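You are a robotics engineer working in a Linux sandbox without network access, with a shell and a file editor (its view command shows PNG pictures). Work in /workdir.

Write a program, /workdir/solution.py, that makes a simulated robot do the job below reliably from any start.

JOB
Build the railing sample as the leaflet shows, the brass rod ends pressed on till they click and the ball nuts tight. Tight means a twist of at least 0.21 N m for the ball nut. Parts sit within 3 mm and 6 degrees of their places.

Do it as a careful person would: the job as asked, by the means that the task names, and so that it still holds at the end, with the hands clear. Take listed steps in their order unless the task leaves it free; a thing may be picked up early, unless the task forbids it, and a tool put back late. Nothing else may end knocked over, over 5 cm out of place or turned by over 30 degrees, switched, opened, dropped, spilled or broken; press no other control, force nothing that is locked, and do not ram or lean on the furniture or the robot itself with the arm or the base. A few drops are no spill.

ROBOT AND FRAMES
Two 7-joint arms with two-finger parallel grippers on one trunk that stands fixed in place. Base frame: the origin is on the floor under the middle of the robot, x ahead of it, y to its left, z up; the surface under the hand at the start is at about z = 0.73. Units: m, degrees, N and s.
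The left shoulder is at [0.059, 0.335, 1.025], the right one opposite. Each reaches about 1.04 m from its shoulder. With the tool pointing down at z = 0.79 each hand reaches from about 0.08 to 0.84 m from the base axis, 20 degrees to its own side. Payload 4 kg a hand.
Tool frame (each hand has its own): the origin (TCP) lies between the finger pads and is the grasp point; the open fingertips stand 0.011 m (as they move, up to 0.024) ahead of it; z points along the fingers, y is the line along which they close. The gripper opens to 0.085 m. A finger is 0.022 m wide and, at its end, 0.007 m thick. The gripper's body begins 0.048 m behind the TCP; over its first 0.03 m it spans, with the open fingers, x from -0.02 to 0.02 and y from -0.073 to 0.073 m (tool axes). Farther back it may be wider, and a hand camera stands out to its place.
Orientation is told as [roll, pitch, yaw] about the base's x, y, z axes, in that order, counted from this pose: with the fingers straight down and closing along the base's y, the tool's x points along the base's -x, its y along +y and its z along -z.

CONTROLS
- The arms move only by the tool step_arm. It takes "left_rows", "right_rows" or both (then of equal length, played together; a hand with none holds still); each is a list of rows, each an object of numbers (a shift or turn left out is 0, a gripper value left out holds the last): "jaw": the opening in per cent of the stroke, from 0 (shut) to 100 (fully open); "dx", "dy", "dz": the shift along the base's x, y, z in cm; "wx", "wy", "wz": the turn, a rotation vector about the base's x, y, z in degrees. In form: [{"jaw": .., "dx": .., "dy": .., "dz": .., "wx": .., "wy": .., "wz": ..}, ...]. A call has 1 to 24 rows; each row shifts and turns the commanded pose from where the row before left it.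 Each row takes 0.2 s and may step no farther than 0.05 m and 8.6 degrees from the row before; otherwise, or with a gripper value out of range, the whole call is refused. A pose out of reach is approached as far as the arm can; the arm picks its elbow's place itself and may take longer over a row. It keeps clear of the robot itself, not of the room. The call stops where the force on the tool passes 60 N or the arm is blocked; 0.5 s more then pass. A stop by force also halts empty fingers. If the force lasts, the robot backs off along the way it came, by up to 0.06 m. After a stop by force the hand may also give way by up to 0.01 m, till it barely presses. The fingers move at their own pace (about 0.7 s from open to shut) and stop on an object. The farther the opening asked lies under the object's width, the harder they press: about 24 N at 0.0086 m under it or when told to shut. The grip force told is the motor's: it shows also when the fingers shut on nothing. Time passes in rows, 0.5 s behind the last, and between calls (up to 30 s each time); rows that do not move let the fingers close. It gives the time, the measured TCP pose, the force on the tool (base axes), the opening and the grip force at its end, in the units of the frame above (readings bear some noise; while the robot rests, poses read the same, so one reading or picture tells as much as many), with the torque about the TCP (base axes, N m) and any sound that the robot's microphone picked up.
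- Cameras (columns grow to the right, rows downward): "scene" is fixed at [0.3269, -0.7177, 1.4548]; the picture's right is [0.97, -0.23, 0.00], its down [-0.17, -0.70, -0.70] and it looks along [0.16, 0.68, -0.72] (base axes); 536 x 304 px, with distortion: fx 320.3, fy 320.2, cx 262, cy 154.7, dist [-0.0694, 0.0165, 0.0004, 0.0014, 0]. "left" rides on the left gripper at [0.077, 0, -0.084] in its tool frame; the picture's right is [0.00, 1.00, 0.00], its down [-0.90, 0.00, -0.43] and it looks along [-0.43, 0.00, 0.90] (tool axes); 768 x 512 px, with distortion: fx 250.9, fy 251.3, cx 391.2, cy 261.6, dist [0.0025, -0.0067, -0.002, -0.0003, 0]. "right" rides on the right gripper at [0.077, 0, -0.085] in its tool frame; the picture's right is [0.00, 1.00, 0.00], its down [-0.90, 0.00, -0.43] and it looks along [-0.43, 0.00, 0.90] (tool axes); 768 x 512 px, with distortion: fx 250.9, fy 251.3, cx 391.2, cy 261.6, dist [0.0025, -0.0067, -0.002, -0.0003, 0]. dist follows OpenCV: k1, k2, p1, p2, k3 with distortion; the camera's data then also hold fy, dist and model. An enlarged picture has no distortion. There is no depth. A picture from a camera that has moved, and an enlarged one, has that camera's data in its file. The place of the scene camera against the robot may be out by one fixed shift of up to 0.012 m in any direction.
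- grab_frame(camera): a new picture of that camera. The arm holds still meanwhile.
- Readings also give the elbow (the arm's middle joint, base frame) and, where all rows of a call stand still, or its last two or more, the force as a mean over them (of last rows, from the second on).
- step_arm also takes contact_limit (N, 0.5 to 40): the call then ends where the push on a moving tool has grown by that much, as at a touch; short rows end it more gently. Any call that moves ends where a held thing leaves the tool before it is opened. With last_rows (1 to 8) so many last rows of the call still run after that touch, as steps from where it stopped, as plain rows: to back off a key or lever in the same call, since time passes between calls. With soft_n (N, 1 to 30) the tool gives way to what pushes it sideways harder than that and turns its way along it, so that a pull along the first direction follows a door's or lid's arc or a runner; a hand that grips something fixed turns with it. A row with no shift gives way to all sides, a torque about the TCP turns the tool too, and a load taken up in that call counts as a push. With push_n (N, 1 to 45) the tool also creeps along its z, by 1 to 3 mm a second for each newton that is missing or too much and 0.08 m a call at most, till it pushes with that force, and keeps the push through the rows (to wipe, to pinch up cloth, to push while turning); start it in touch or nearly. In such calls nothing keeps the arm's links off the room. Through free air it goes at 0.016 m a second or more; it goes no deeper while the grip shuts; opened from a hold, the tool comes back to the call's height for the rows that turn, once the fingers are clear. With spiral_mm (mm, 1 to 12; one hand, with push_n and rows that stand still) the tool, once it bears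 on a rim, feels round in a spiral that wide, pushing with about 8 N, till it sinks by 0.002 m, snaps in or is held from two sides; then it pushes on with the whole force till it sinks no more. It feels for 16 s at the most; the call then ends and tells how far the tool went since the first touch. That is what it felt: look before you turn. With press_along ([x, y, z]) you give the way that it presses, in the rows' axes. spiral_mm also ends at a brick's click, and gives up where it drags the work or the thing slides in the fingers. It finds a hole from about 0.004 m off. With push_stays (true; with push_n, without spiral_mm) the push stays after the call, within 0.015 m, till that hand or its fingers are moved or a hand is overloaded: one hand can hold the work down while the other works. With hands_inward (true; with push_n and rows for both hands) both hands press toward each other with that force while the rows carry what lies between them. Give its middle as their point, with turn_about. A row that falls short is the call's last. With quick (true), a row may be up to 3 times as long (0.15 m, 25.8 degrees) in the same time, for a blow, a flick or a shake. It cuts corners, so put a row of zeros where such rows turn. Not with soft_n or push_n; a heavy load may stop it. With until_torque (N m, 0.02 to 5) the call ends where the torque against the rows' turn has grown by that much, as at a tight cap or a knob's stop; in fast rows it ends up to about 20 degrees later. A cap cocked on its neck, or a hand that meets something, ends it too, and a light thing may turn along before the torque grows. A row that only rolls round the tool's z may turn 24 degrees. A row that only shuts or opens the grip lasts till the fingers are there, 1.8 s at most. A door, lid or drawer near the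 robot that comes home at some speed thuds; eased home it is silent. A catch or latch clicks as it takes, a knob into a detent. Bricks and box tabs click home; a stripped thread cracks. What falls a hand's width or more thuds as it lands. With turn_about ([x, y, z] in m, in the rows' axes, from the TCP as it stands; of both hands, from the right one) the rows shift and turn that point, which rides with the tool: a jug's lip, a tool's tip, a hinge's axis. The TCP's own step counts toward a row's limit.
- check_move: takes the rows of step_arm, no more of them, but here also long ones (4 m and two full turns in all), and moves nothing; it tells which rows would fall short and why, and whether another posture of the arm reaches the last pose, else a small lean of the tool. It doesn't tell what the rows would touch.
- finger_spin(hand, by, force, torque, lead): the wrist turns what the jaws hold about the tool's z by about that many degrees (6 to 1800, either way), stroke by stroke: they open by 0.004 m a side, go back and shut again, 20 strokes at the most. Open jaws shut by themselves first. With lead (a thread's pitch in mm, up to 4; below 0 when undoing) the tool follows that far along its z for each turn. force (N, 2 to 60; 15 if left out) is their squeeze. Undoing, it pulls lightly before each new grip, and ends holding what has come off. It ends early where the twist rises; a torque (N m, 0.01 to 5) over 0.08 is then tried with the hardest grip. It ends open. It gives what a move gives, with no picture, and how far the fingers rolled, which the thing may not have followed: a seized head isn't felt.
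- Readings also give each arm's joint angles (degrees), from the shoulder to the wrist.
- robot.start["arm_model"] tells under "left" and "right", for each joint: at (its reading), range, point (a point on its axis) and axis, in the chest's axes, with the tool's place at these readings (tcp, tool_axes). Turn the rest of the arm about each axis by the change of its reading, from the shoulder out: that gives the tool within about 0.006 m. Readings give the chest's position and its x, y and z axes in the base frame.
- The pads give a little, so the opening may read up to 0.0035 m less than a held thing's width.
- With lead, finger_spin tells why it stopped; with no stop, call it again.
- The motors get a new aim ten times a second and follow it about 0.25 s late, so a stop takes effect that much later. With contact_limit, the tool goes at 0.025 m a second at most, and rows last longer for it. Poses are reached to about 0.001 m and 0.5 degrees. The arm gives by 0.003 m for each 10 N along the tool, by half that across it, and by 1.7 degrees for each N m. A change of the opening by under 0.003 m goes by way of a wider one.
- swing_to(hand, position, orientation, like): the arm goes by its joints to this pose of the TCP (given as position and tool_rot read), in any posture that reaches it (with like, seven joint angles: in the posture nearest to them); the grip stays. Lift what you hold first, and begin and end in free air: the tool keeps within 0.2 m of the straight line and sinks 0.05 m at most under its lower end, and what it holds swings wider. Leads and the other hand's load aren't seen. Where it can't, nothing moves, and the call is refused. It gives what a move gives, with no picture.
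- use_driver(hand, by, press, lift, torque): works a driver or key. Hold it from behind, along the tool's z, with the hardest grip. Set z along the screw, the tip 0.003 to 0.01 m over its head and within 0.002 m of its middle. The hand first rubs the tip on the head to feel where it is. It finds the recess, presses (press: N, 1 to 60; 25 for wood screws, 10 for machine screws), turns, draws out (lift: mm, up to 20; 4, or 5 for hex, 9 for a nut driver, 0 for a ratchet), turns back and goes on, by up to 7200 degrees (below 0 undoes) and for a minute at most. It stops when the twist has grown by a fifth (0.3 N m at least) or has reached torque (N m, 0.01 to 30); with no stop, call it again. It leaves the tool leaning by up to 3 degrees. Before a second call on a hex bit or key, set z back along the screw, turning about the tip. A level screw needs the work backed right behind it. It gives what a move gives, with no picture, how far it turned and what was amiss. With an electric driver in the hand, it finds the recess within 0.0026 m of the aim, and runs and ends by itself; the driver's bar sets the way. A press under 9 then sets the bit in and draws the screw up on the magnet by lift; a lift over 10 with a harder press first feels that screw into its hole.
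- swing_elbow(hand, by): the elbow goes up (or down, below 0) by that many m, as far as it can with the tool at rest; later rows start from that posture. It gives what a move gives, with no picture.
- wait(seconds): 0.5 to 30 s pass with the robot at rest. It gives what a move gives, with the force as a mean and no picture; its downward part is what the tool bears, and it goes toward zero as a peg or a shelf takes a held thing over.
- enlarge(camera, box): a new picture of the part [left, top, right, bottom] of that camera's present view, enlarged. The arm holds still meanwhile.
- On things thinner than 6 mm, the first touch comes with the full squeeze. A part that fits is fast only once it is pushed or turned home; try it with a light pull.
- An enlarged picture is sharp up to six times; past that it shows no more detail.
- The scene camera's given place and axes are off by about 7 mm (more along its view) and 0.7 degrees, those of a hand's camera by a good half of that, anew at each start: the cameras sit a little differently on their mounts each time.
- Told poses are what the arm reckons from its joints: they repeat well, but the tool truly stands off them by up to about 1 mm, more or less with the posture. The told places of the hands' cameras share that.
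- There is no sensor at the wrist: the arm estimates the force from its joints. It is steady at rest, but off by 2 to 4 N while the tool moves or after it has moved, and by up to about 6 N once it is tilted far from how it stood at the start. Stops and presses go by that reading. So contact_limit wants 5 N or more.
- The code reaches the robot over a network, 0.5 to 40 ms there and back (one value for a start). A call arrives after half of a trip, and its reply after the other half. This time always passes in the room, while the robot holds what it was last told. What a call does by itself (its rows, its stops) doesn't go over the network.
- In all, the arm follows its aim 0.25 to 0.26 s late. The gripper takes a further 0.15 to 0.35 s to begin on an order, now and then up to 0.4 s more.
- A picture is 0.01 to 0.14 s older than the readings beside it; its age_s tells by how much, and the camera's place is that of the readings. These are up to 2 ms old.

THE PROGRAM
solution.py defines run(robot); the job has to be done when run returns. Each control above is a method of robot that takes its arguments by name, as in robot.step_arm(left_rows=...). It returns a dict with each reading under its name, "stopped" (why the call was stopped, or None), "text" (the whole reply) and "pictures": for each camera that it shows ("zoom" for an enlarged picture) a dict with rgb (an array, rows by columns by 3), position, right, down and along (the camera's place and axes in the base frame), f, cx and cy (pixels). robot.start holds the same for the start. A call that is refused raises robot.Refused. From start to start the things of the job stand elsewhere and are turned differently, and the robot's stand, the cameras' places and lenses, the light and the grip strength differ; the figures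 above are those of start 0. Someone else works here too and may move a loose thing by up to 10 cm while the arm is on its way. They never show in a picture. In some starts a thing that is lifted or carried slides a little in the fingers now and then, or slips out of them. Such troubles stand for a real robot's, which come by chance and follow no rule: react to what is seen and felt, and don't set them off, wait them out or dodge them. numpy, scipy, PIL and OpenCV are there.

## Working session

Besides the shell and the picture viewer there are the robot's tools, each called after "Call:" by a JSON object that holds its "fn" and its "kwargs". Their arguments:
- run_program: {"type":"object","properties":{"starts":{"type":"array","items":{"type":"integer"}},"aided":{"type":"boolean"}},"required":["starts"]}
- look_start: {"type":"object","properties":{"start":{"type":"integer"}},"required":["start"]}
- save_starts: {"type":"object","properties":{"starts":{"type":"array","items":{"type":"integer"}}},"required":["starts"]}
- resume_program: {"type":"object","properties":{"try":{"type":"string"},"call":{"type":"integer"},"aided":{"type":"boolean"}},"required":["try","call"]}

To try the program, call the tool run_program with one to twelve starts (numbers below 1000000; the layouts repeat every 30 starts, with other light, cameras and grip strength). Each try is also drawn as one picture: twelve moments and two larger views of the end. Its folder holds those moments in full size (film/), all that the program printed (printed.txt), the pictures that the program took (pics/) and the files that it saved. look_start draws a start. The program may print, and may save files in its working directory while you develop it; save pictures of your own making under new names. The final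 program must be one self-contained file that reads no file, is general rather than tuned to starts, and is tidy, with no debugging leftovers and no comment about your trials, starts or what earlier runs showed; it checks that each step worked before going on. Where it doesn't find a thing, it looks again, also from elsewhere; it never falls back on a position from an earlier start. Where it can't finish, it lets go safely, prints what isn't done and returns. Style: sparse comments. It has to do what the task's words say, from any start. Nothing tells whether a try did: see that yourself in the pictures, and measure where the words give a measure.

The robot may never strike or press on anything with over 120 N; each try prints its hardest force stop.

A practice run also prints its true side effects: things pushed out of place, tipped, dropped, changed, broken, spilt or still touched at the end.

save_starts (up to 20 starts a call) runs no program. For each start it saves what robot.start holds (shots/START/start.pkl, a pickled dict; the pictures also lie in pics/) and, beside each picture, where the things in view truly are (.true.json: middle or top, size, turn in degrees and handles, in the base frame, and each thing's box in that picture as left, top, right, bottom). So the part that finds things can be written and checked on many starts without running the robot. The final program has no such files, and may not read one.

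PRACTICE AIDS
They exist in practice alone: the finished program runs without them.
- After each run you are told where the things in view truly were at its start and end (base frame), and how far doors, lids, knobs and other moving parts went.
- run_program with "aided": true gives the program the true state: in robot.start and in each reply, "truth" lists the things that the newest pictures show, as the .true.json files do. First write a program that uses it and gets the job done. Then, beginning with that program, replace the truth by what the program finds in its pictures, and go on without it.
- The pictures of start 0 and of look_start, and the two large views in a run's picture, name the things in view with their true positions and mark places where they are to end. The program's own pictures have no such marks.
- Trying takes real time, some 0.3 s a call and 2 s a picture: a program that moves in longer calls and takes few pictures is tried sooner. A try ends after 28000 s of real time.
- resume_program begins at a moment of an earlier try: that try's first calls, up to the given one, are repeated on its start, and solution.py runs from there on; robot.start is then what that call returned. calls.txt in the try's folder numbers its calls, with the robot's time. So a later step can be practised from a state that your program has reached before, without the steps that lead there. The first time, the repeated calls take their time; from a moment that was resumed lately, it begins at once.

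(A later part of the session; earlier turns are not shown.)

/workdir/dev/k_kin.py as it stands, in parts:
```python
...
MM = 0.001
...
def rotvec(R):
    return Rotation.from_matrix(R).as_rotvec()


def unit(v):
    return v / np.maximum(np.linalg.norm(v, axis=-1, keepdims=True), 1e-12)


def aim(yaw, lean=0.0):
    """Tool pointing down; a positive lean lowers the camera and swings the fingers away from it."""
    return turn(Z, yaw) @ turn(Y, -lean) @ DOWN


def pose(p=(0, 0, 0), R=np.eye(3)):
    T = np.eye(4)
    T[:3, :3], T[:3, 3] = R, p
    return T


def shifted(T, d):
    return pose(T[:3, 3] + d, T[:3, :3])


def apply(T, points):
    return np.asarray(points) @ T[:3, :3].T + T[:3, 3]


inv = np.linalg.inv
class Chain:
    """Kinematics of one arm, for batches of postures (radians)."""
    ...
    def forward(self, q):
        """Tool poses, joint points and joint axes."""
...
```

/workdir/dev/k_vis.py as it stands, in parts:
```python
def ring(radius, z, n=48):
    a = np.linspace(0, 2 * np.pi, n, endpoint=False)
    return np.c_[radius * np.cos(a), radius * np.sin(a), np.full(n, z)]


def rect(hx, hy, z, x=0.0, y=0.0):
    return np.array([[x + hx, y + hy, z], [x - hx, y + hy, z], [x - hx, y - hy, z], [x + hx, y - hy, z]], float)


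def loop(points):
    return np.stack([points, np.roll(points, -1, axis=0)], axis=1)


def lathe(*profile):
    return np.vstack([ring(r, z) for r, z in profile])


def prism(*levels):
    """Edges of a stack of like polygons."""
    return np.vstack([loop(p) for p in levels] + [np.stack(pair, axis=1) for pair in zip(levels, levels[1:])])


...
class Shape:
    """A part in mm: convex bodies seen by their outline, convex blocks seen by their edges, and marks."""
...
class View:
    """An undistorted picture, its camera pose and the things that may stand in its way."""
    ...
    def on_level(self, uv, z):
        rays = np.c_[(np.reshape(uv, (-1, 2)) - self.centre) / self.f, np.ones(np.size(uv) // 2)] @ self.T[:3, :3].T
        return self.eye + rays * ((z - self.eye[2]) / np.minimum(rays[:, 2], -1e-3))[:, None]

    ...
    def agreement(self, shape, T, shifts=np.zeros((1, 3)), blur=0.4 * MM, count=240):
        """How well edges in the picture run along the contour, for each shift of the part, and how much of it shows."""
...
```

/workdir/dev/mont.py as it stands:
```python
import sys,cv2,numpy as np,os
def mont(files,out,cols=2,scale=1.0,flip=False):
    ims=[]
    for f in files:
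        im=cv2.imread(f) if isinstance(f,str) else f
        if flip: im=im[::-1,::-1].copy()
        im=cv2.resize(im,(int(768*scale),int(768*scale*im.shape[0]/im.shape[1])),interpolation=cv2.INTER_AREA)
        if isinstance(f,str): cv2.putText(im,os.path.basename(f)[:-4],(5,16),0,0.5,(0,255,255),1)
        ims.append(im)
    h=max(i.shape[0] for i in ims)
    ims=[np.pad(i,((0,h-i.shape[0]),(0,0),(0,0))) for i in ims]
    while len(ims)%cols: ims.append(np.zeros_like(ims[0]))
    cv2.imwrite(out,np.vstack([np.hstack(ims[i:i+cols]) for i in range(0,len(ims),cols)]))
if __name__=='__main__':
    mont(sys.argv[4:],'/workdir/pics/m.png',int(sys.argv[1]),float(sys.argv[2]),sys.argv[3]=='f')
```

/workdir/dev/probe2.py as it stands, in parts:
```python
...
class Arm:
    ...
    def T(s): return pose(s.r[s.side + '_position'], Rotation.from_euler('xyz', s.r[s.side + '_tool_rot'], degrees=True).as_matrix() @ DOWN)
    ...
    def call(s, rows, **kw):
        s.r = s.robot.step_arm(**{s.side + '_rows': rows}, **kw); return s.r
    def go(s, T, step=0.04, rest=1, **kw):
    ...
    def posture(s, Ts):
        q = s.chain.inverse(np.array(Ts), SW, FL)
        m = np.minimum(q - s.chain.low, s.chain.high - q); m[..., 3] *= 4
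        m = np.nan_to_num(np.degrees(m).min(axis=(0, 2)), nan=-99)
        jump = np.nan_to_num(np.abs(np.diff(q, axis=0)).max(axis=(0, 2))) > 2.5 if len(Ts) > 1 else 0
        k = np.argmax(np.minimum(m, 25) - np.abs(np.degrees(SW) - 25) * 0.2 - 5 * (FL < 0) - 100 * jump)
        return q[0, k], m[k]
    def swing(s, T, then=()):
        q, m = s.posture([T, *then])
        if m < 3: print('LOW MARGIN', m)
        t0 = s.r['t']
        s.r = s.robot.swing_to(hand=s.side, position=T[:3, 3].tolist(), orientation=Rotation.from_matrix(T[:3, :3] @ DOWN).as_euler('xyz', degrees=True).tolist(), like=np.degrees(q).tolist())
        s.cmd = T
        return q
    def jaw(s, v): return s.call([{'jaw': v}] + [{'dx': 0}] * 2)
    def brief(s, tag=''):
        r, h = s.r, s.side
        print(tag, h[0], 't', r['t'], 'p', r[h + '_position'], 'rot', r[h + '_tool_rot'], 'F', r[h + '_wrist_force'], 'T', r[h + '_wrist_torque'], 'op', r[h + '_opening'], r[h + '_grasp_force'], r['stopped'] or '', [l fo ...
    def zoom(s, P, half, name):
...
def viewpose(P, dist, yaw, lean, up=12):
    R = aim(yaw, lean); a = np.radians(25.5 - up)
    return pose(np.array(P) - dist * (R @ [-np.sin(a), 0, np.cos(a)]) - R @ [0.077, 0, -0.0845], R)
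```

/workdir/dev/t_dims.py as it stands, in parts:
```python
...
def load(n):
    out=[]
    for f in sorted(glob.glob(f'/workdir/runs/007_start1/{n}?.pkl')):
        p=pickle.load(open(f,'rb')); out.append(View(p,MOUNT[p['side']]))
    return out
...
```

View /workdir/pics/m.png

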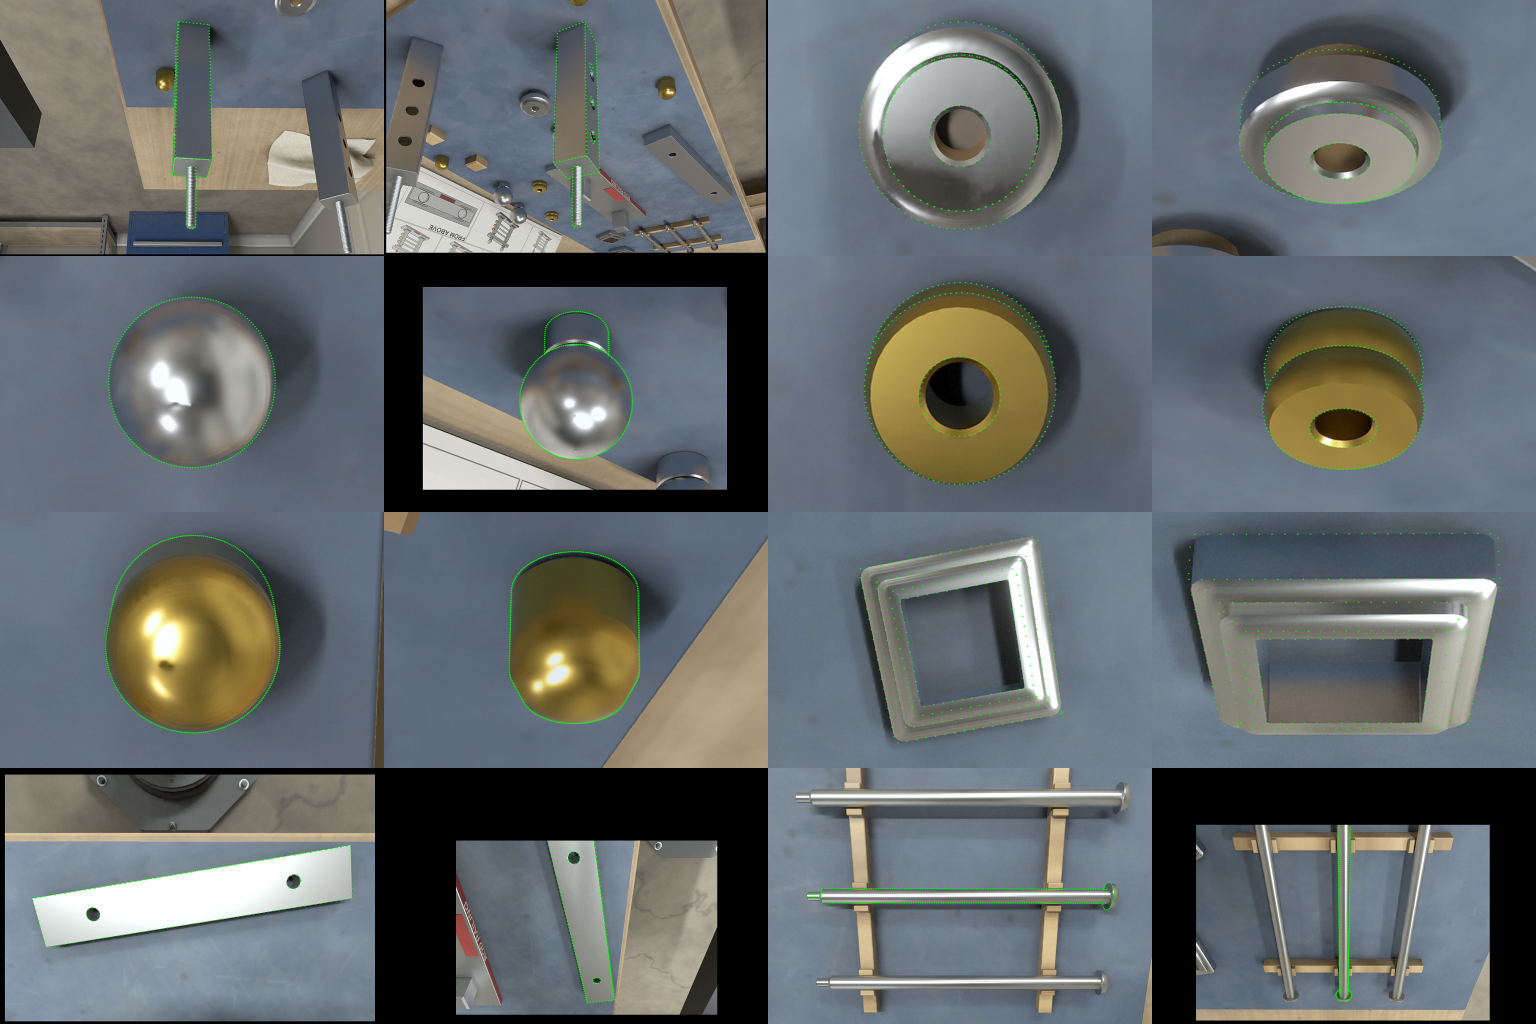

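```bash
cd /workdir/dev
cat >> probe2.py <<'EOF'
def truth(robot, name, near, cam='scene'):
    r = robot.grab_frame(camera=cam)
    ts = [t for t in r['truth'] if t['name'] == name]
    return min(ts, key=lambda t: np.linalg.norm(np.array(t['centre'][:2]) - near[:2]))
def show(robot, *names):
    r = robot.grab_frame(camera='scene')
    print('   TRUTH', [(t['name'][-6:], t['centre'], t['yaw'], t['tilt']) for t in r['truth'] if any(n in t['name'] for n in names)])
def high(T, z=1.06): return pose([*T[:2, 3], z], T[:3, :3])
def settle(A, T):
    A.go(T, rest=2)
    for i in range(2):
        e = T[:3, 3] - A.pos
        if np.linalg.norm(e) < 0.00025: break
        A.go(shifted(A.cmd, e), rest=1)
EOF
cat > p5.py <<'EOF'
def run(robot):
    L, R = Arm(robot, 'left'), Arm(robot, 'right')
    L.swing(pose([0.3, 0.6, 1.1], aim(90)))
    P = np.array([0.5283, 0.060, 0.754])
    for (x, y, yaw), sy, err in (((0.3952, -0.2608, -6.4), 0.08, 0.0), ((0.539, -0.325, 37), -0.08, 0.0012)):
        G = pose([x, y, 0.8995], aim(yaw - 90 if yaw < 0 else yaw - 180))
        D = pose([P[0] + err, P[1] + sy, 0.9115], aim(-180 if yaw < 0 else -90))
        R.swing(high(G), [G]); R.jaw(65); R.go(shifted(G, [0, 0, .06])); settle(R, G); R.jaw(0); R.brief('grip')
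        R.go(high(G, 1.04)); R.brief('lifted'); R.zoom(R.pos - [0, 0, .06], 0.08, f'held{sy}')
        R.go(high(D, 1.0)); settle(R, shifted(D, [0, 0, 0.045])); R.brief('above'); show(robot, 'post')
        R.go(shifted(R.cmd, [0, 0, -0.05]), step=0.004, contact_limit=12); R.brief('down'); show(robot, 'post')
        R.call([{'dx': 0}] * 6, push_n=20); R.cmd = R.T; R.brief('push'); show(robot, 'post')
        R.go(shifted(R.cmd, [0, 0, 0.012]), step=0.002, contact_limit=12); R.brief('pull'); show(robot, 'post')
        R.call([{'dx': 0}] * 6, push_n=15); R.cmd = R.T; R.brief('push'); 
        R.go(shifted(R.cmd, [0, 0, 0.003]))
        R.go(shifted(R.cmd, [0, 0.004, 0]), step=0.001, rest=3); R.brief('side'); show(robot, 'post')
        R.go(shifted(R.cmd, [0, -0.004, 0]), step=0.001, rest=3)
        R.jaw(65); R.go(high(R.cmd)); show(robot, 'post')
    R.swing(pose([0.3, -0.6, 1.1], aim(-90)))
EOF
cat k_kin.py probe2.py p5.py > ../solution.py
```

```text
(no output)
```

Call:
{"fn": "run_program", "kwargs": {"starts": [1], "aided": true}}

```text
start 1: the program ran to its end; ended at 85 s after 56 calls; force stops 0; side effects: none; picture: runs/008_start1/film.png
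truly, at the start (base frame, m): square post middle [0.539, -0.325, 0.843], turned 37.0 degrees; square cover middle [0.614, 0.278, 0.749], turned -64.0 degrees; brass neck middle [0.608, -0.025, 0.749], turned -26.0 degrees; stepped washer middle [0.483, -0.14, 0.754], turned -90.0 degrees; square post middle [0.395, -0.261, 0.843], turned -6.0 degrees; square cover middle [0.638, 0.397, 0.749], turned 100.0 degrees; brass neck middle [0.664, 0.098, 0.749], turned 0.0 degrees; stepped washer middle [0.483, -0.21, 0.754], turned -90.0 degrees; handrail middle [0.357, 0.047, 0.752], turned 99.0 degrees; cross rod middle [0.407, 0.348, 0.759], turned 0.0 degrees; cross rod middle [0.467, 0.348, 0.759], turned 0.0 degrees; cross rod middle [0.527, 0.348, 0.759], turned 0.0 degrees; ball nut middle [0.695, 0.027, 0.763], turned -59.0 degrees; ball nut middle [0.663, -0.056, 0.763], turned -116.0 degrees; brass rod end middle [0.365, -0.311, 0.752], turned -109.0 degrees; brass rod end middle [0.69, -0.17, 0.752], turned -77.0 degrees
truly, at the end (base frame, m): square post middle [0.528, -0.02, 0.855], turned 90.0 degrees; square cover middle [0.614, 0.278, 0.749], turned -64.0 degrees; brass neck middle [0.608, -0.025, 0.749], turned -26.0 degrees; stepped washer middle [0.483, -0.14, 0.754], turned -90.0 degrees; square post middle [0.528, 0.14, 0.855], turned -90.0 degrees; square cover middle [0.638, 0.397, 0.749], turned 100.0 degrees; brass neck middle [0.664, 0.098, 0.749], turned 0.0 degrees; stepped washer middle [0.483, -0.21, 0.754], turned -90.0 degrees; handrail middle [0.357, 0.047, 0.752], turned 99.0 degrees; cross rod middle [0.407, 0.348, 0.759], turned 0.0 degrees; cross rod middle [0.467, 0.348, 0.759], turned 0.0 degrees; cross rod middle [0.527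, 0.348, 0.759], turned 0.0 degrees; ball nut middle [0.695, 0.027, 0.763], turned -59.0 degrees; ball nut middle [0.663, -0.056, 0.763], turned -116.0 degrees; brass rod end middle [0.365, -0.311, 0.752], turned -109.0 degrees; brass rod end middle [0.69, -0.17, 0.752], turned -77.0 degrees
-3.3, 16.3] T [-0.3, 0.06, -0.02] op 0.0299 25.5  []
   TRUTH [('e post', [0.539, -0.325, 0.843], 37.0, 0), ('e post', [0.529, 0.14, 0.855], -90.0, 0)]
pull r t 32.2 p [0.5291, 0.1404, 0.9112] rot [-0.2, 0.4, -180.0] F [0.5, -0.6, 1.7] T [0.07, -0.1, -0.07] op 0.0299 25.2  []
   TRUTH [('e post', [0.539, -0.325, 0.843], 37.0, 0), ('e post', [0.529, 0.141, 0.855], -90.0, 1)]
push r t 34.0 p [0.5291, 0.1404, 0.9112] rot [-0.2, 0.4, -180.0] F [-2.1, -2.3, 11.8] T [-0.16, -0.05, -0.07] op 0.0299 25.8  []
side r t 37.1 p [0.5294, 0.1415, 0.9113] rot [0.3, 0.3, -180.0] F [-1.0, -5.6, 8.0] T [-0.15, 0.1, -0.09] op 0.0299 26.0  []
   TRUTH [('e post', [0.539, -0.325, 0.843], 37.0, 0), ('e post', [0.529, 0.141, 0.855], -90.0, 1)]
SHORT right [-0.0009 -0.0007 -0.0269]
   TRUTH [('e post', [0.539, -0.325, 0.843], 37.0, 0), ('e post', [0.528, 0.14, 0.855], -90.0, 0)]
grip r t 54.6 p [0.5385, -0.3256, 0.8999] rot [0.1, 0.2, -143.0] F [0.6, 0.5, -0.9] T [0.04, 0.41, -0.15] op 0.0299 26.1  []
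lifted r t 56.2 p [0.5388, -0.3254, 1.0395] rot [0.0, 0.1, -143.1] F [-0.4, -0.5, -5.9] T [0.24, -0.12, -0.12] op 0.0299 25.7  []
above r t 61.8 p [0.5294, -0.0204, 0.9558] rot [0.1, 0.0, -90.1] F [1.0, 1.9, -5.8] T [-0.15, 0.08, 0.08] op 0.0299 25.9  []
   TRUTH [('e post', [0.53, -0.02, 0.899], 90.0, 0), ('e post', [0.528, 0.14, 0.855], -90.0, 0)]
down r t 65.2 p [0.5292, -0.02, 0.9121] rot [-0.2, 0.0, -90.0] F [-3.5, -1.0, 4.5] T [-0.04, 0.22, 0.19] op 0.0299 25.6  []
   TRUTH [('e post', [0.529, -0.019, 0.855], 90.0, 1), ('e post', [0.528, 0.14, 0.855], -90.0, 0)]
push r t 67.0 p [0.5293, -0.02, 0.9119] rot [0.2, 0.2, -90.0] F [-6.4, -3.0, 16.4] T [-0.06, 0.29, 0.14] op 0.0299 25.5  []
   TRUTH [('e post', [0.529, -0.019, 0.855], 90.0, 1), ('e post', [0.528, 0.14, 0.855], -90.0, 0)]
pull r t 69.2 p [0.5294, -0.0199, 0.912] rot [0.1, 0.1, -90.0] F [-1.6, 0.2, -0.4] T [-0.01, 0.03, 0.14] op 0.0299 25.6  []
   TRUTH [('e post', [0.529, -0.019, 0.855], 90.0, 1), ('e post', [0.528, 0.14, 0.855], -90.0, 0)]
push r t 71.0 p [0.5294, -0.0198, 0.912] rot [0.1, 0.1, -90.0] F [-3.3, -2.6, 12.3] T [-0.09, 0.28, 0.15] op 0.0299 25.6  []
side r t 73.9 p [0.5299, -0.0184, 0.9122] rot [0.0, -0.5, -90.0] F [-4.6, -7.1, 8.1] T [-0.15, 0.17, 0.16] op 0.0299 25.9  []
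   TRUTH [('e post', [0.529, -0.018, 0.855], 90.0, 1), ('e post', [0.528, 0.14, 0.855], -90.0, 0)]
SHORT right [ 0.      0.     -0.0089]
   TRUTH [('e post', [0.528, -0.02, 0.855], 90.0, 0), ('e post', [0.528, 0.14, 0.855], -90.0, 0)]
```

```bash
cd /workdir/runs/008_start1; head -8 printed.txt | cut -c1-260; tail -2 calls.txt; cd ../../dev; cat > p6.py <<'EOF'
def run(robot):
    print([k for k in robot.start if 'model' in k])
    L, R = Arm(robot, 'left'), Arm(robot, 'right')
    P = np.array([0.5287, 0.060, 0.754])
    def grasp(c, yaw, th):
        Rm = aim(yaw, -th)
        corner = Rm @ [-0.011, 0, 0.0215]
        return pose(np.array(c) + [0, 0, 0.0005] - corner, Rm)
    for (x, y, yaw), sy, err, gy, dy in (((0.6384, 0.3973, 100), -0.08, 0.0, 190, 180), ((0.614, 0.278, -64), 0.08, 0.001, 116, 90)):
        G = grasp([x, y, 0.742], gy, 58)
        D = grasp([P[0] + err, P[1] + sy, 0.754], dy, 58)
        print(L.posture([high(G, 1.0), G])[1], L.posture([high(D, 1.0), D])[1])
        L.swing(high(G, 1.0), [G]); L.go(shifted(G, [0, 0, .04])); settle(L, shifted(G, [0, 0, .01])); L.zoom([x, y, .75], 0.04, f'pre{sy}')
        L.go(G, step=0.003, contact_limit=8); L.jaw(0); L.brief('grip')
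        L.go(high(G, 1.0)); L.brief('lifted'); show(robot, 'cover')
        L.swing(shifted(D, [0, 0, 0.24]), [D]); settle(L, shifted(D, [0, 0, 0.16])); L.brief('above'); show(robot, 'cover')
        L.zoom(apply(L.T @ inv(G), [x, y, .75]), 0.04, f'held{sy}')
        L.go(shifted(L.cmd, [0, 0, -0.03]), step=0.003, contact_limit=8); L.brief('down'); show(robot, 'cover')
        if not L.r['stopped']:
            L.go(shifted(L.cmd, [0, 0, -0.135]), step=0.01, contact_limit=8); L.brief('down'); show(robot, 'cover')
        L.jaw(100); L.go(shifted(L.cmd, [0, 0, 0.25])); show(robot, 'cover', 'post')
EOF
cat k_kin.py probe2.py p6.py > ../solution.py
```

```text
grip r t 16.7 p [0.3954, -0.2609, 0.8996] rot [0.0, 0.1, -96.5] F [0.5, -0.6, -2.4] T [0.05, 0.07, -0.11] op 0.0299 26.0  []
lifted r t 18.2 p [0.3951, -0.2609, 1.0394] rot [-0.1, 0.1, -96.6] F [-1.1, -0.4, -7.0] T [-0.12, -0.16, -0.08] op 0.0299 25.8  []
above r t 24.9 p [0.5285, 0.1394, 0.9574] rot [0.1, 0.2, -179.8] F [1.3, -0.9, -4.2] T [0.16, 0.14, -0.04] op 0.0299 25.9  []
   TRUTH [('e post', [0.539, -0.325, 0.843], 37.0, 0), ('e post', [0.528, 0.14, 0.901], -90.0, 0)]
down r t 28.2 p [0.5283, 0.1403, 0.9115] rot [0.2, 0.2, -179.8] F [-0.9, -0.2, 0.0] T [-0.12, -0.02, 0.01] op 0.0299 26.0  []
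   TRUTH [('e post', [0.539, -0.325, 0.843], 37.0, 0), ('e post', [0.528, 0.14, 0.855], -90.0, 0)]
push r t 30.0 p [0.529, 0.1403, 0.9112] rot [-0.2, 0.5, -179.9] F [-2.8, -3.3, 16.3] T [-0.3, 0.06, -0.02] op 0.0299 25.5  []
   TRUTH [('e post', [0.539, -0.325, 0.843], 37.0, 0), ('e post', [0.529, 0.14, 0.855], -90.0, 0)]
55 79.6 s grab_frame
56 85.5 s swing_to
```

Call:
{"fn": "resume_program", "kwargs": {"try": "008_start1", "call": 56, "aided": true}}

```text
start 1: the program crashed; ended at 101 s after 9 calls; force stops 0; side effects: rail cover1 is still touched; picture: runs/009_start1/film.png
truly, at the start (base frame, m): square post middle [0.539, -0.325, 0.843], turned 37.0 degrees; square cover middle [0.614, 0.278, 0.749], turned -64.0 degrees; brass neck middle [0.608, -0.025, 0.749], turned -26.0 degrees; stepped washer middle [0.483, -0.14, 0.754], turned -90.0 degrees; square post middle [0.395, -0.261, 0.843], turned -6.0 degrees; square cover middle [0.638, 0.397, 0.749], turned 100.0 degrees; brass neck middle [0.664, 0.098, 0.749], turned 0.0 degrees; stepped washer middle [0.483, -0.21, 0.754], turned -90.0 degrees; handrail middle [0.357, 0.047, 0.752], turned 99.0 degrees; cross rod middle [0.407, 0.348, 0.759], turned 0.0 degrees; cross rod middle [0.467, 0.348, 0.759], turned 0.0 degrees; cross rod middle [0.527, 0.348, 0.759], turned 0.0 degrees; ball nut middle [0.695, 0.027, 0.763], turned -59.0 degrees; ball nut middle [0.663, -0.056, 0.763], turned -116.0 degrees; brass rod end middle [0.365, -0.311, 0.752], turned -109.0 degrees; brass rod end middle [0.69, -0.17, 0.752], turned -77.0 degrees
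truly, at the end (base frame, m): square post middle [0.528, -0.02, 0.855], turned 90.0 degrees; square cover middle [0.614, 0.278, 0.749], turned -64.0 degrees; brass neck middle [0.608, -0.025, 0.749], turned -26.0 degrees; stepped washer middle [0.483, -0.14, 0.754], turned -90.0 degrees; square post middle [0.528, 0.14, 0.855], turned -90.0 degrees; square cover middle [0.638, 0.397, 0.986], turned 100.0 degrees; brass neck middle [0.664, 0.098, 0.749], turned 0.0 degrees; stepped washer middle [0.483, -0.21, 0.754], turned -90.0 degrees; handrail middle [0.357, 0.047, 0.752], turned 99.0 degrees; cross rod middle [0.407, 0.348, 0.759], turned 0.0 degrees; cross rod middle [0.467, 0.348, 0.759], turned 0.0 degrees; cross rod middle [0.527, 0.348, 0.759], turned 0.0 degrees; ball nut middle [0.695, 0.027, 0.763], turned -59.0 degrees; ball nut middle [0.663, -0.056, 0.763], turned -116.0 degrees; brass rod end middle [0.365, -0.311, 0.752], turned -109.0 degrees; brass rod end middle [0.69, -0.17, 0.752], turned -77.0 degrees
['arm_model']
45.79315184503234 22.7176142978653
grip l t 98.6 p [0.6257, 0.3953, 0.7639] rot [-0.2, 57.6, -170.4] F [0.8, 3.0, 3.3] T [-0.19, 0.06, -0.11] op 0.052 25.4  []
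lifted l t 100.5 p [0.6258, 0.3948, 1.0005] rot [-0.2, 58.1, -170.3] F [0.3, 1.9, -1.5] T [-0.13, -0.11, -0.18] op 0.052 25.7  []
   TRUTH [(' cover', [0.614, 0.278, 0.749], -64.0, 0), (' cover', [0.638, 0.397, 0.986], 100.0, 1)]
Traceback (most recent call last):
  File "solution.py", line 190, in run
    L.swing(shifted(D, [0, 0, 0.24]), [D]); settle(L, shifted(D, [0, 0, 0.16])); L.brief('above'); show(robot, 'cover')
    ~~~~~~~^^^^^^^^^^^^^^^^^^^^^^^^^^^^^^^
  File "solution.py", line 141, in swing
    s.r = s.robot.swing_to(hand=s.side, position=T[:3, 3].tolist(), orientation=Rotation.from_matrix(T[:3, :3] @ DOWN).as_euler('xyz', degrees=True).tolist(), like=np.degrees(q).tolist())
          ~~~~~~~~~~~~~~~~^^^^^^^^^^^^^^^^^^^^^^^^^^^^^^^^^^^^^^^^^^^^^^^^^^^^^^^^^^^^^^^^^^^^^^^^^^^^^^^^^^^^^^^^^^^^^^^^^^^^^^^^^^^^^^^^^^^^^^^^^^^^^^^^^^^^^^^^^^^^^^^^^^^^^^^^^^^^^^^^^
Refused: it found no way there; nothing moved
```

```bash
cd /workdir; python3 dev/mont.py 3 0.65 n shots/1/pics/000_scene.png shots/2/pics/000_scene.png shots/9/pics/000_scene.png shots/8/pics/000_scene.png shots/4/pics/000_scene.png runs/009_start1/film/11*.png
```

```text
(no output)
```

View /workdir/pics/m.png

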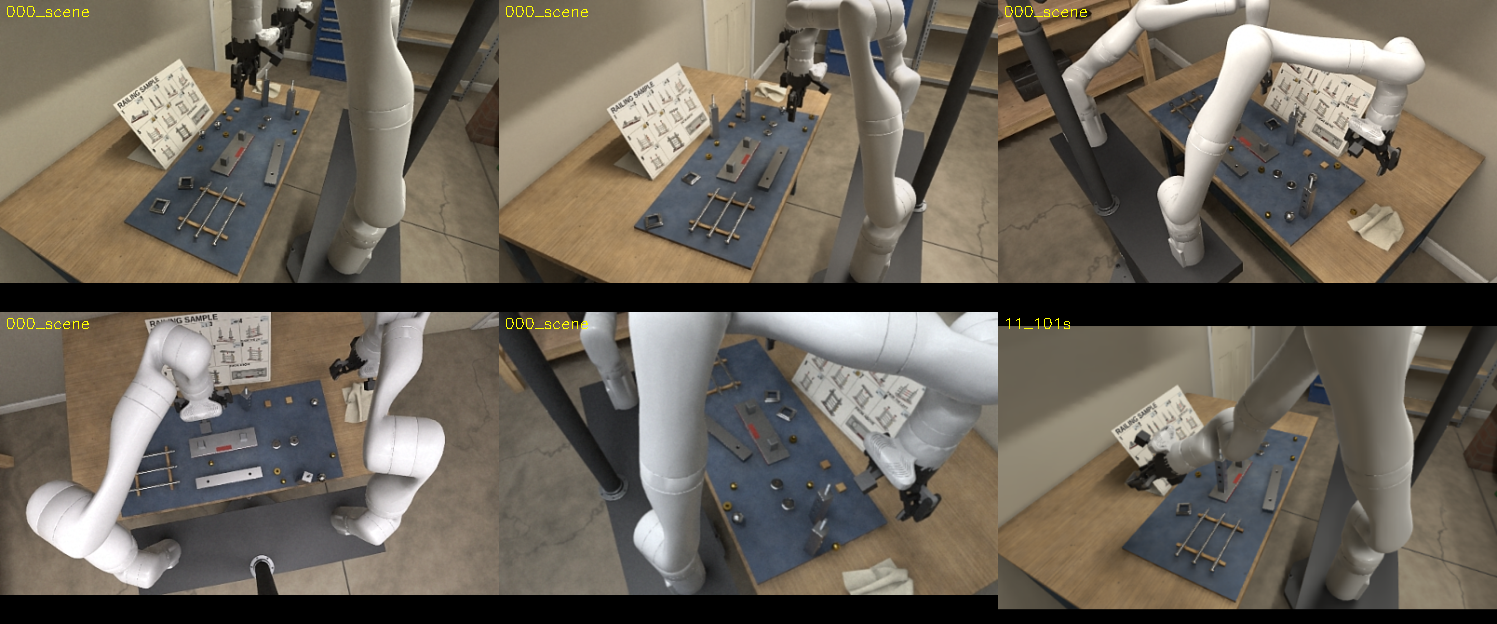

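```bash
cd /workdir; ls -la --time-style=full-iso runs/007_start1 | awk '{print $7,$9}' | sort | sed -n '1,6p;$p'; for d in runs/00[5-9]*; do stat -c '%w %y %n' $d; done; cd dev; python3 - <<'EOF'
exec(open('k_kin.py').read()); exec(open('probe2.py').read())
st=pickle.load(open('/workdir/shots/0/start.pkl','rb'))
class Rb: start=st
A={s:Arm(Rb,s) for s in ('left','right')}
for side,sy,az in [('left',.08,90),('left',.08,180),('left',-.08,180),('left',-.08,0),('right',-.08,-90),('right',-.08,180),('right',.08,180)]:
  for name,lean,dyaw in (('above',-58,0),('below',45,180)):
    row=[]
    for px in (.428,.578):
      for py in (-.09,.01,.11,.16):
        Ts=[pose([px,py+sy,z],aim(az+dyaw,lean)) for z in (.776,.85,.92,.99)]
        q,m=A[side].posture(Ts); row.append('%4d/%-4d'%(m,np.nan_to_num(np.degrees(q[5]))))
    print(side,sy,az,name,*row)
EOF
```

```text
 
00:00:00.000000000 calls.txt
00:00:00.000000000 film.png
20:23:06.443585003 solution.py
20:23:24.228909587 post0.pkl
20:23:24.248909586 post0.png
20:35:29.288877025 ..
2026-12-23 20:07:18.148952973 +0000 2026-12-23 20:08:54.060948665 +0000 runs/005_start0
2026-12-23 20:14:09.588934495 +0000 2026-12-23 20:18:26.732922947 +0000 runs/006_start1
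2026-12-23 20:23:06.436910386 +0000 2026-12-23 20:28:56.712894656 +0000 runs/007_start1
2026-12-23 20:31:10.760888636 +0000 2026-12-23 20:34:23.168879995 +0000 runs/008_start1
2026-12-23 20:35:29.284877026 +0000 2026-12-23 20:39:09.692867127 +0000 runs/009_start1
left 0.08 90 above   61/-38    37/13     36/29     28/40     34/42     34/48     36/55     37/60  
left 0.08 90 below   73/23     71/26     61/31     55/35     65/34     59/39     51/46     46/50  
left 0.08 180 above   40/-76    17/-83   -47/-101  -79/-117   24/74     24/85     24/88     17/84  
left 0.08 180 below   52/60     33/64    -24/75    -48/89     63/50     51/51     35/52     26/52  
left -0.08 180 above   27/72     41/-73    38/-78    24/-82    40/63     26/64     27/83     24/84  
left -0.08 180 below   45/61     49/59     54/61     39/63     52/53     59/51     60/50     52/51  
left -0.08 0 above  -99/0     -99/0     -14/115   -11/111   -99/0     -99/0     -99/0     -99/0   
left -0.08 0 below  -99/0     -99/107    -1/96      1/93    -99/0     -99/0     -99/0     -99/0   
right -0.08 -90 above   33/27     29/12     63/-38    65/-37    36/54     34/47     35/41     36/39  
right -0.08 -90 below   63/29     73/25     73/22     72/20     53/44     60/37     66/33     64/31  
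right -0.08 180 above  -35/119    31/-81    41/-75    41/-73    23/87     25/84     26/73     27/64  
right -0.08 180 below  -13/72     45/63     51/60     49/59     38/52     54/50     62/50     58/51  
right 0.08 180 above   39/-77    41/-73    30/72     37/72     28/82     28/64     43/63     47/63  
right 0.08 180 below   53/60     49/59     44/61     41/63     63/50     58/51     51/54     46/57  
```

```bash
cd /workdir/dev; cat > t_pinv.py <<'EOF'
exec(open('k_kin.py').read())
import pickle
np.set_printoptions(precision=1,suppress=True,linewidth=180)
st=pickle.load(open('/workdir/shots/0/start.pkl','rb'))
def sim(C,q,Ts,pull=0,rest=None):
    q=np.radians(q)
    for T in Ts:
        for it in range(2):
            F,P,A=[a[0] for a in C.forward(q[None])]
            J=np.vstack([np.cross(A,F[:3,3]-P).T,A.T])
            e=np.r_[T[:3,3]-F[:3,3],rotvec(T[:3,:3]@F[:3,:3].T)]
            Ji=J.T@np.linalg.inv(J@J.T+1e-5*np.eye(6))
            q=q+Ji@e
    return np.degrees(q)
def swivel(C,q):
    F,P,A=[a[0] for a in C.forward(np.radians(q)[None])]
    n=unit(P[5]-P[1]); out=unit(np.cross(Z,n)); up=np.cross(n,out); e=P[3]-P[1]
    return np.degrees(np.arctan2(e@out*C.outward,e@up)).round(1)
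def path(p0,y0,l0,p1,y1,l1,n=30): return [pose(np.array(p0)*(1-s)+np.array(p1)*s,aim(y0+(y1-y0)*s,l0+(l1-l0)*s)) for s in np.linspace(0,1,n)]
C=Chain(st,'right'); p=[.42,-.15,1.0]
for q0,Ts,q1 in [(st['right_joint angles'],path(st['right_position'],0,0,[.4666,-.3995,1.1043],0,0),[-55.7,37.6,-89.3,78.5,37.9,98.7,153.3]),
  (st['right_joint angles'],path(st['right_position'],0,0,p,0,0),[-20.9,36.1,-78.1,95.6,36,78.5,117.3]),
  ([-20.9,36.1,-78.1,95.6,36,78.5,117.3],path(p,0,0,p,-90,0),[-11.4,23.7,-53.4,95.9,20,70.5,43.5]),
  ([-11.4,23.7,-53.4,95.9,20,70.5,43.5],path(p,-90,0,p,-270,0),[16,16.2,-13.6,96.8,4.2,67.5,-120.6])]:
    q=sim(C,q0,Ts); print(q,np.array(q1),swivel(C,q0),swivel(C,q),swivel(C,q1))
C=Chain(st,'left')
for q0,Ts,q1 in [(st['left_joint angles'],path(st['left_position'],0,0,[.6394,-.098,1.0591],0,24),[35.0,50.2,-30.1,35.3,41.8,83.0,128.0]),
  ([-59.7,26.9,-61.2,131.4,45.7,32.6,144.8],path([.3819,.3899,.8634],0,10,[.3819,.3899,1],0,10)+path([.3819,.3899,1],0,10,[.3819,.21,1],0,10)+path([.3819,.21,1],0,10,[.3819,.21,.864],0,10),[-19.0,27.1,-56.5,128.3,49.6,37.7,106.6])]:
    q=sim(C,q0,Ts); print(q,np.array(q1),swivel(C,q0),swivel(C,q),swivel(C,q1))
EOF
python3 t_pinv.py
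```

```text
[-55.7  37.8 -89.7  78.5  38.3  98.9 152.9] [-55.7  37.6 -89.3  78.5  37.9  98.7 153.3] 49.7 55.2 54.8
[-21.1  36.4 -78.6  95.6  36.4  78.8 117. ] [-20.9  36.1 -78.1  95.6  36.   78.5 117.3] 49.7 44.5 44.0
[-11.4  23.8 -53.5  95.9  20.1  70.6  43.4] [-11.4  23.7 -53.4  95.9  20.   70.5  43.5] 44.0 23.3 23.2
[  15.2   16.3  -14.6   96.7    4.4   67.6 -120.9] [  16.    16.2  -13.6   96.8    4.2   67.5 -120.6] 23.2 5.3 5.0
[ 34.9  50.3 -30.5  35.3  42.1  83.  128.1] [ 35.   50.2 -30.1  35.3  41.8  83.  128. ] 16.9 27.4 27.1
[-16.1  25.1 -51.8 128.4  46.   35.4 110.5] [-19.   27.1 -56.5 128.3  49.6  37.7 106.6] 26.5 21.9 25.1
```

```bash
cd /workdir/dev
cat > k_parts.py <<'EOF'


def bore(z, radius, x):
    return loop(ring(radius, 0, 24)[:, [2, 0, 1]] + [x, 0, z])


TABLE, MAT = 0.730, 0.742
SPAN, HOLES, POST_TOP, STUD_TOP = 0.080, (0.045, 0.085, 0.125), 0.150, 0.202
ROD_LENGTH = 0.1995

SHAPES = {
    'plate': Shape(blocks=[prism(rect(36.8, 128.9, -1), rect(36.8, 128.9, 0))] +
                          [prism(rect(12.6, 12.6, 0, 0, y), rect(12.6, 12.6, 36, 0, y), rect(10.1, 10.1, 38.2, 0, y))
                           for y in (80, -80)],
                   marks=[loop(rect(8, 30, 1, -25))]),
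    'post': Shape(bodies=[lathe((3.7, 150), (3.7, 201.2), (3, 202))],
                  blocks=[prism(rect(14.8, 14.8, 0), rect(14.8, 14.8, 150))],
                  marks=[bore(z, 5.5, x) for z in (45, 85, 125) for x in (14.8, -14.8)]),
    'cover': Shape(bodies=[np.vstack([rect(26, 24, z) for z in (0, 8)] + [rect(24, 26, z) for z in (0, 8)]),
                           np.vstack([rect(21.5, 21.5, 8), rect(21.5, 21.5, 11.5), rect(18.5, 18.5, 14)])],
                   marks=[loop(rect(15.55, 15.55, 14))] * 2),
    'rod': Shape(bodies=[lathe((9, 0), (9, -2), (6.5, -4.3), (2.5, -5.4)), lathe((5, 0), (5, 188.7), (3.7, 190)),
                         lathe((3, 190), (3, 198.7), (2.3, 199.5))]),
    'end': Shape(bodies=[lathe((8.6, 0), (10, 1.2), (10, 15.6), (8, 19.8), (0.5, 21))]),
    'neck': Shape(bodies=[lathe((11.6, z), (12.55, z + 1.8), (12.9, z + 3.6), (12.55, z + 5.4), (11.6, z + 7.2))
                          for z in (0, 7.4)],
                  marks=[loop(ring(5.3, 14.6)), loop(ring(4.5, 13.9)), loop(ring(5.3, 0))]),
    'rail': Shape(blocks=[prism(rect(124.7, 19.9, 0), rect(124.7, 19.9, 19.7))],
                  marks=[loop(ring(5.3, z) + [x, 0, 0]) for x in (80, -80) for z in (0, 19.7)]),
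    'washer': Shape(bodies=[lathe((18, 0), (18, 6.3), (16.3, 7.4)), lathe((13.5, 7.4), (13.5, 9.6))],
                    marks=[loop(ring(5.35, 9.6)), loop(ring(13.5, 9.6))]),
    'nut': Shape(bodies=[lathe(*[(17 * np.sin(a), 26.1 + 17 * np.cos(a)) for a in np.linspace(0.05, 2.6, 14)]),
                         lathe((10, 0), (10, 9))]),
}
EOF
cat > p7.py <<'EOF'
import json
def run(robot):
    L, R = Arm(robot, 'left'), Arm(robot, 'right')
    best = None
    for side in ('left', 'right'):
        v = View(robot.start['pictures'][side]); rgb = v.rgb.astype(float)
        red = (rgb[..., 0] > 1.7 * rgb[..., 1]) & (rgb[..., 0] > 1.6 * rgb[..., 2]) & (rgb[..., 0] > 60) & (rgb[..., 2] > 0.7 * rgb[..., 1])
        n, lab, st, cen = cv2.connectedComponentsWithStats(red.astype(np.uint8))
        g = np.array(np.meshgrid(np.arange(-30, 31, 2), np.arange(-30, 31, 2), 0)).reshape(3, -1).T * MM
        for i in range(1, n):
            if st[i, 4] < 30: continue
            p = v.on_level(cen[i], 0.754)[0] + [0.025, 0, 0]
            if not (0.2 < p[0] < 0.8 and abs(p[1]) < .5): continue
            s, sh = v.agreement(SHAPES['plate'], pose(p), g, 1.5 * MM)
            if best is None or s.max() * sh > best[0]: best = (s.max() * sh, p + g[s.argmax()])
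    print(best); P = best[1]
    def shot(A, T, pts, name):
        A.go(T, rest=3)
        c = A.T @ pose([0.077, 0, -0.0845], np.array([[0, 1, 0], [-.903, 0, -.43], [-.43, 0, .903]]).T)
        l = apply(inv(c), pts); u = 250.9 * l[:, :2] / l[:, 2:] + [391.2, 261.6]
        lo, hi = np.maximum(u.min(0), 0), np.minimum(u.max(0), [768, 512])
        z = robot.enlarge(camera=A.side, box=[int(v) for v in (*lo, *hi)])
        pic = z['pictures']['zoom']; pic['T'] = A.T; pic['side'] = A.side; pic['truth'] = z['truth']; pic['P'] = P
        pickle.dump(pic, open(name + '.pkl', 'wb'))
    for A, B, sg in ((L, R, 1), (R, L, -1)):
        B.go(high(B.cmd, 1.1)); B.go(pose([0.35, -sg * 0.55, 1.1], aim(-sg * 90)))
        A.go(high(A.cmd, 1.1))
        for k, (yaw, lean) in enumerate([(0, 5), (90, -25), (180, -20), (255, 0)]):
            R_ = aim(sg * yaw, lean); a = np.radians(25.5 - 12)
            T = viewpose(P, (0.31 + 0.0845) / np.cos(a + np.radians(lean)) * .93, sg * yaw, lean)
            shot(A, T, apply(pose(P), SHAPES['plate'].corners * 1.1), f'cal_{A.side}{k}')
        A.go(pose(A.cmd[:3, 3], aim(sg * 170, -15)))
        for k, dy in enumerate([0.08, 0.25, 0.42] if sg > 0 else [-0.09, -0.26, -0.43, -0.58]):
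            R_ = aim(sg * 90, -20); c = P + [0.0, dy, 0]
            T = pose(np.r_[c[:2], 1.15] - R_ @ [0.077, 0, -0.0845], R_)
            shot(A, T, rect(0.31, 0.2, 0.742, c[0] + 0.03, c[1]), f'sur_{A.side}{k}')
EOF
cat k_kin.py k_vis.py k_parts.py probe2.py p7.py > ../solution.py
```

```text
(no output)
```

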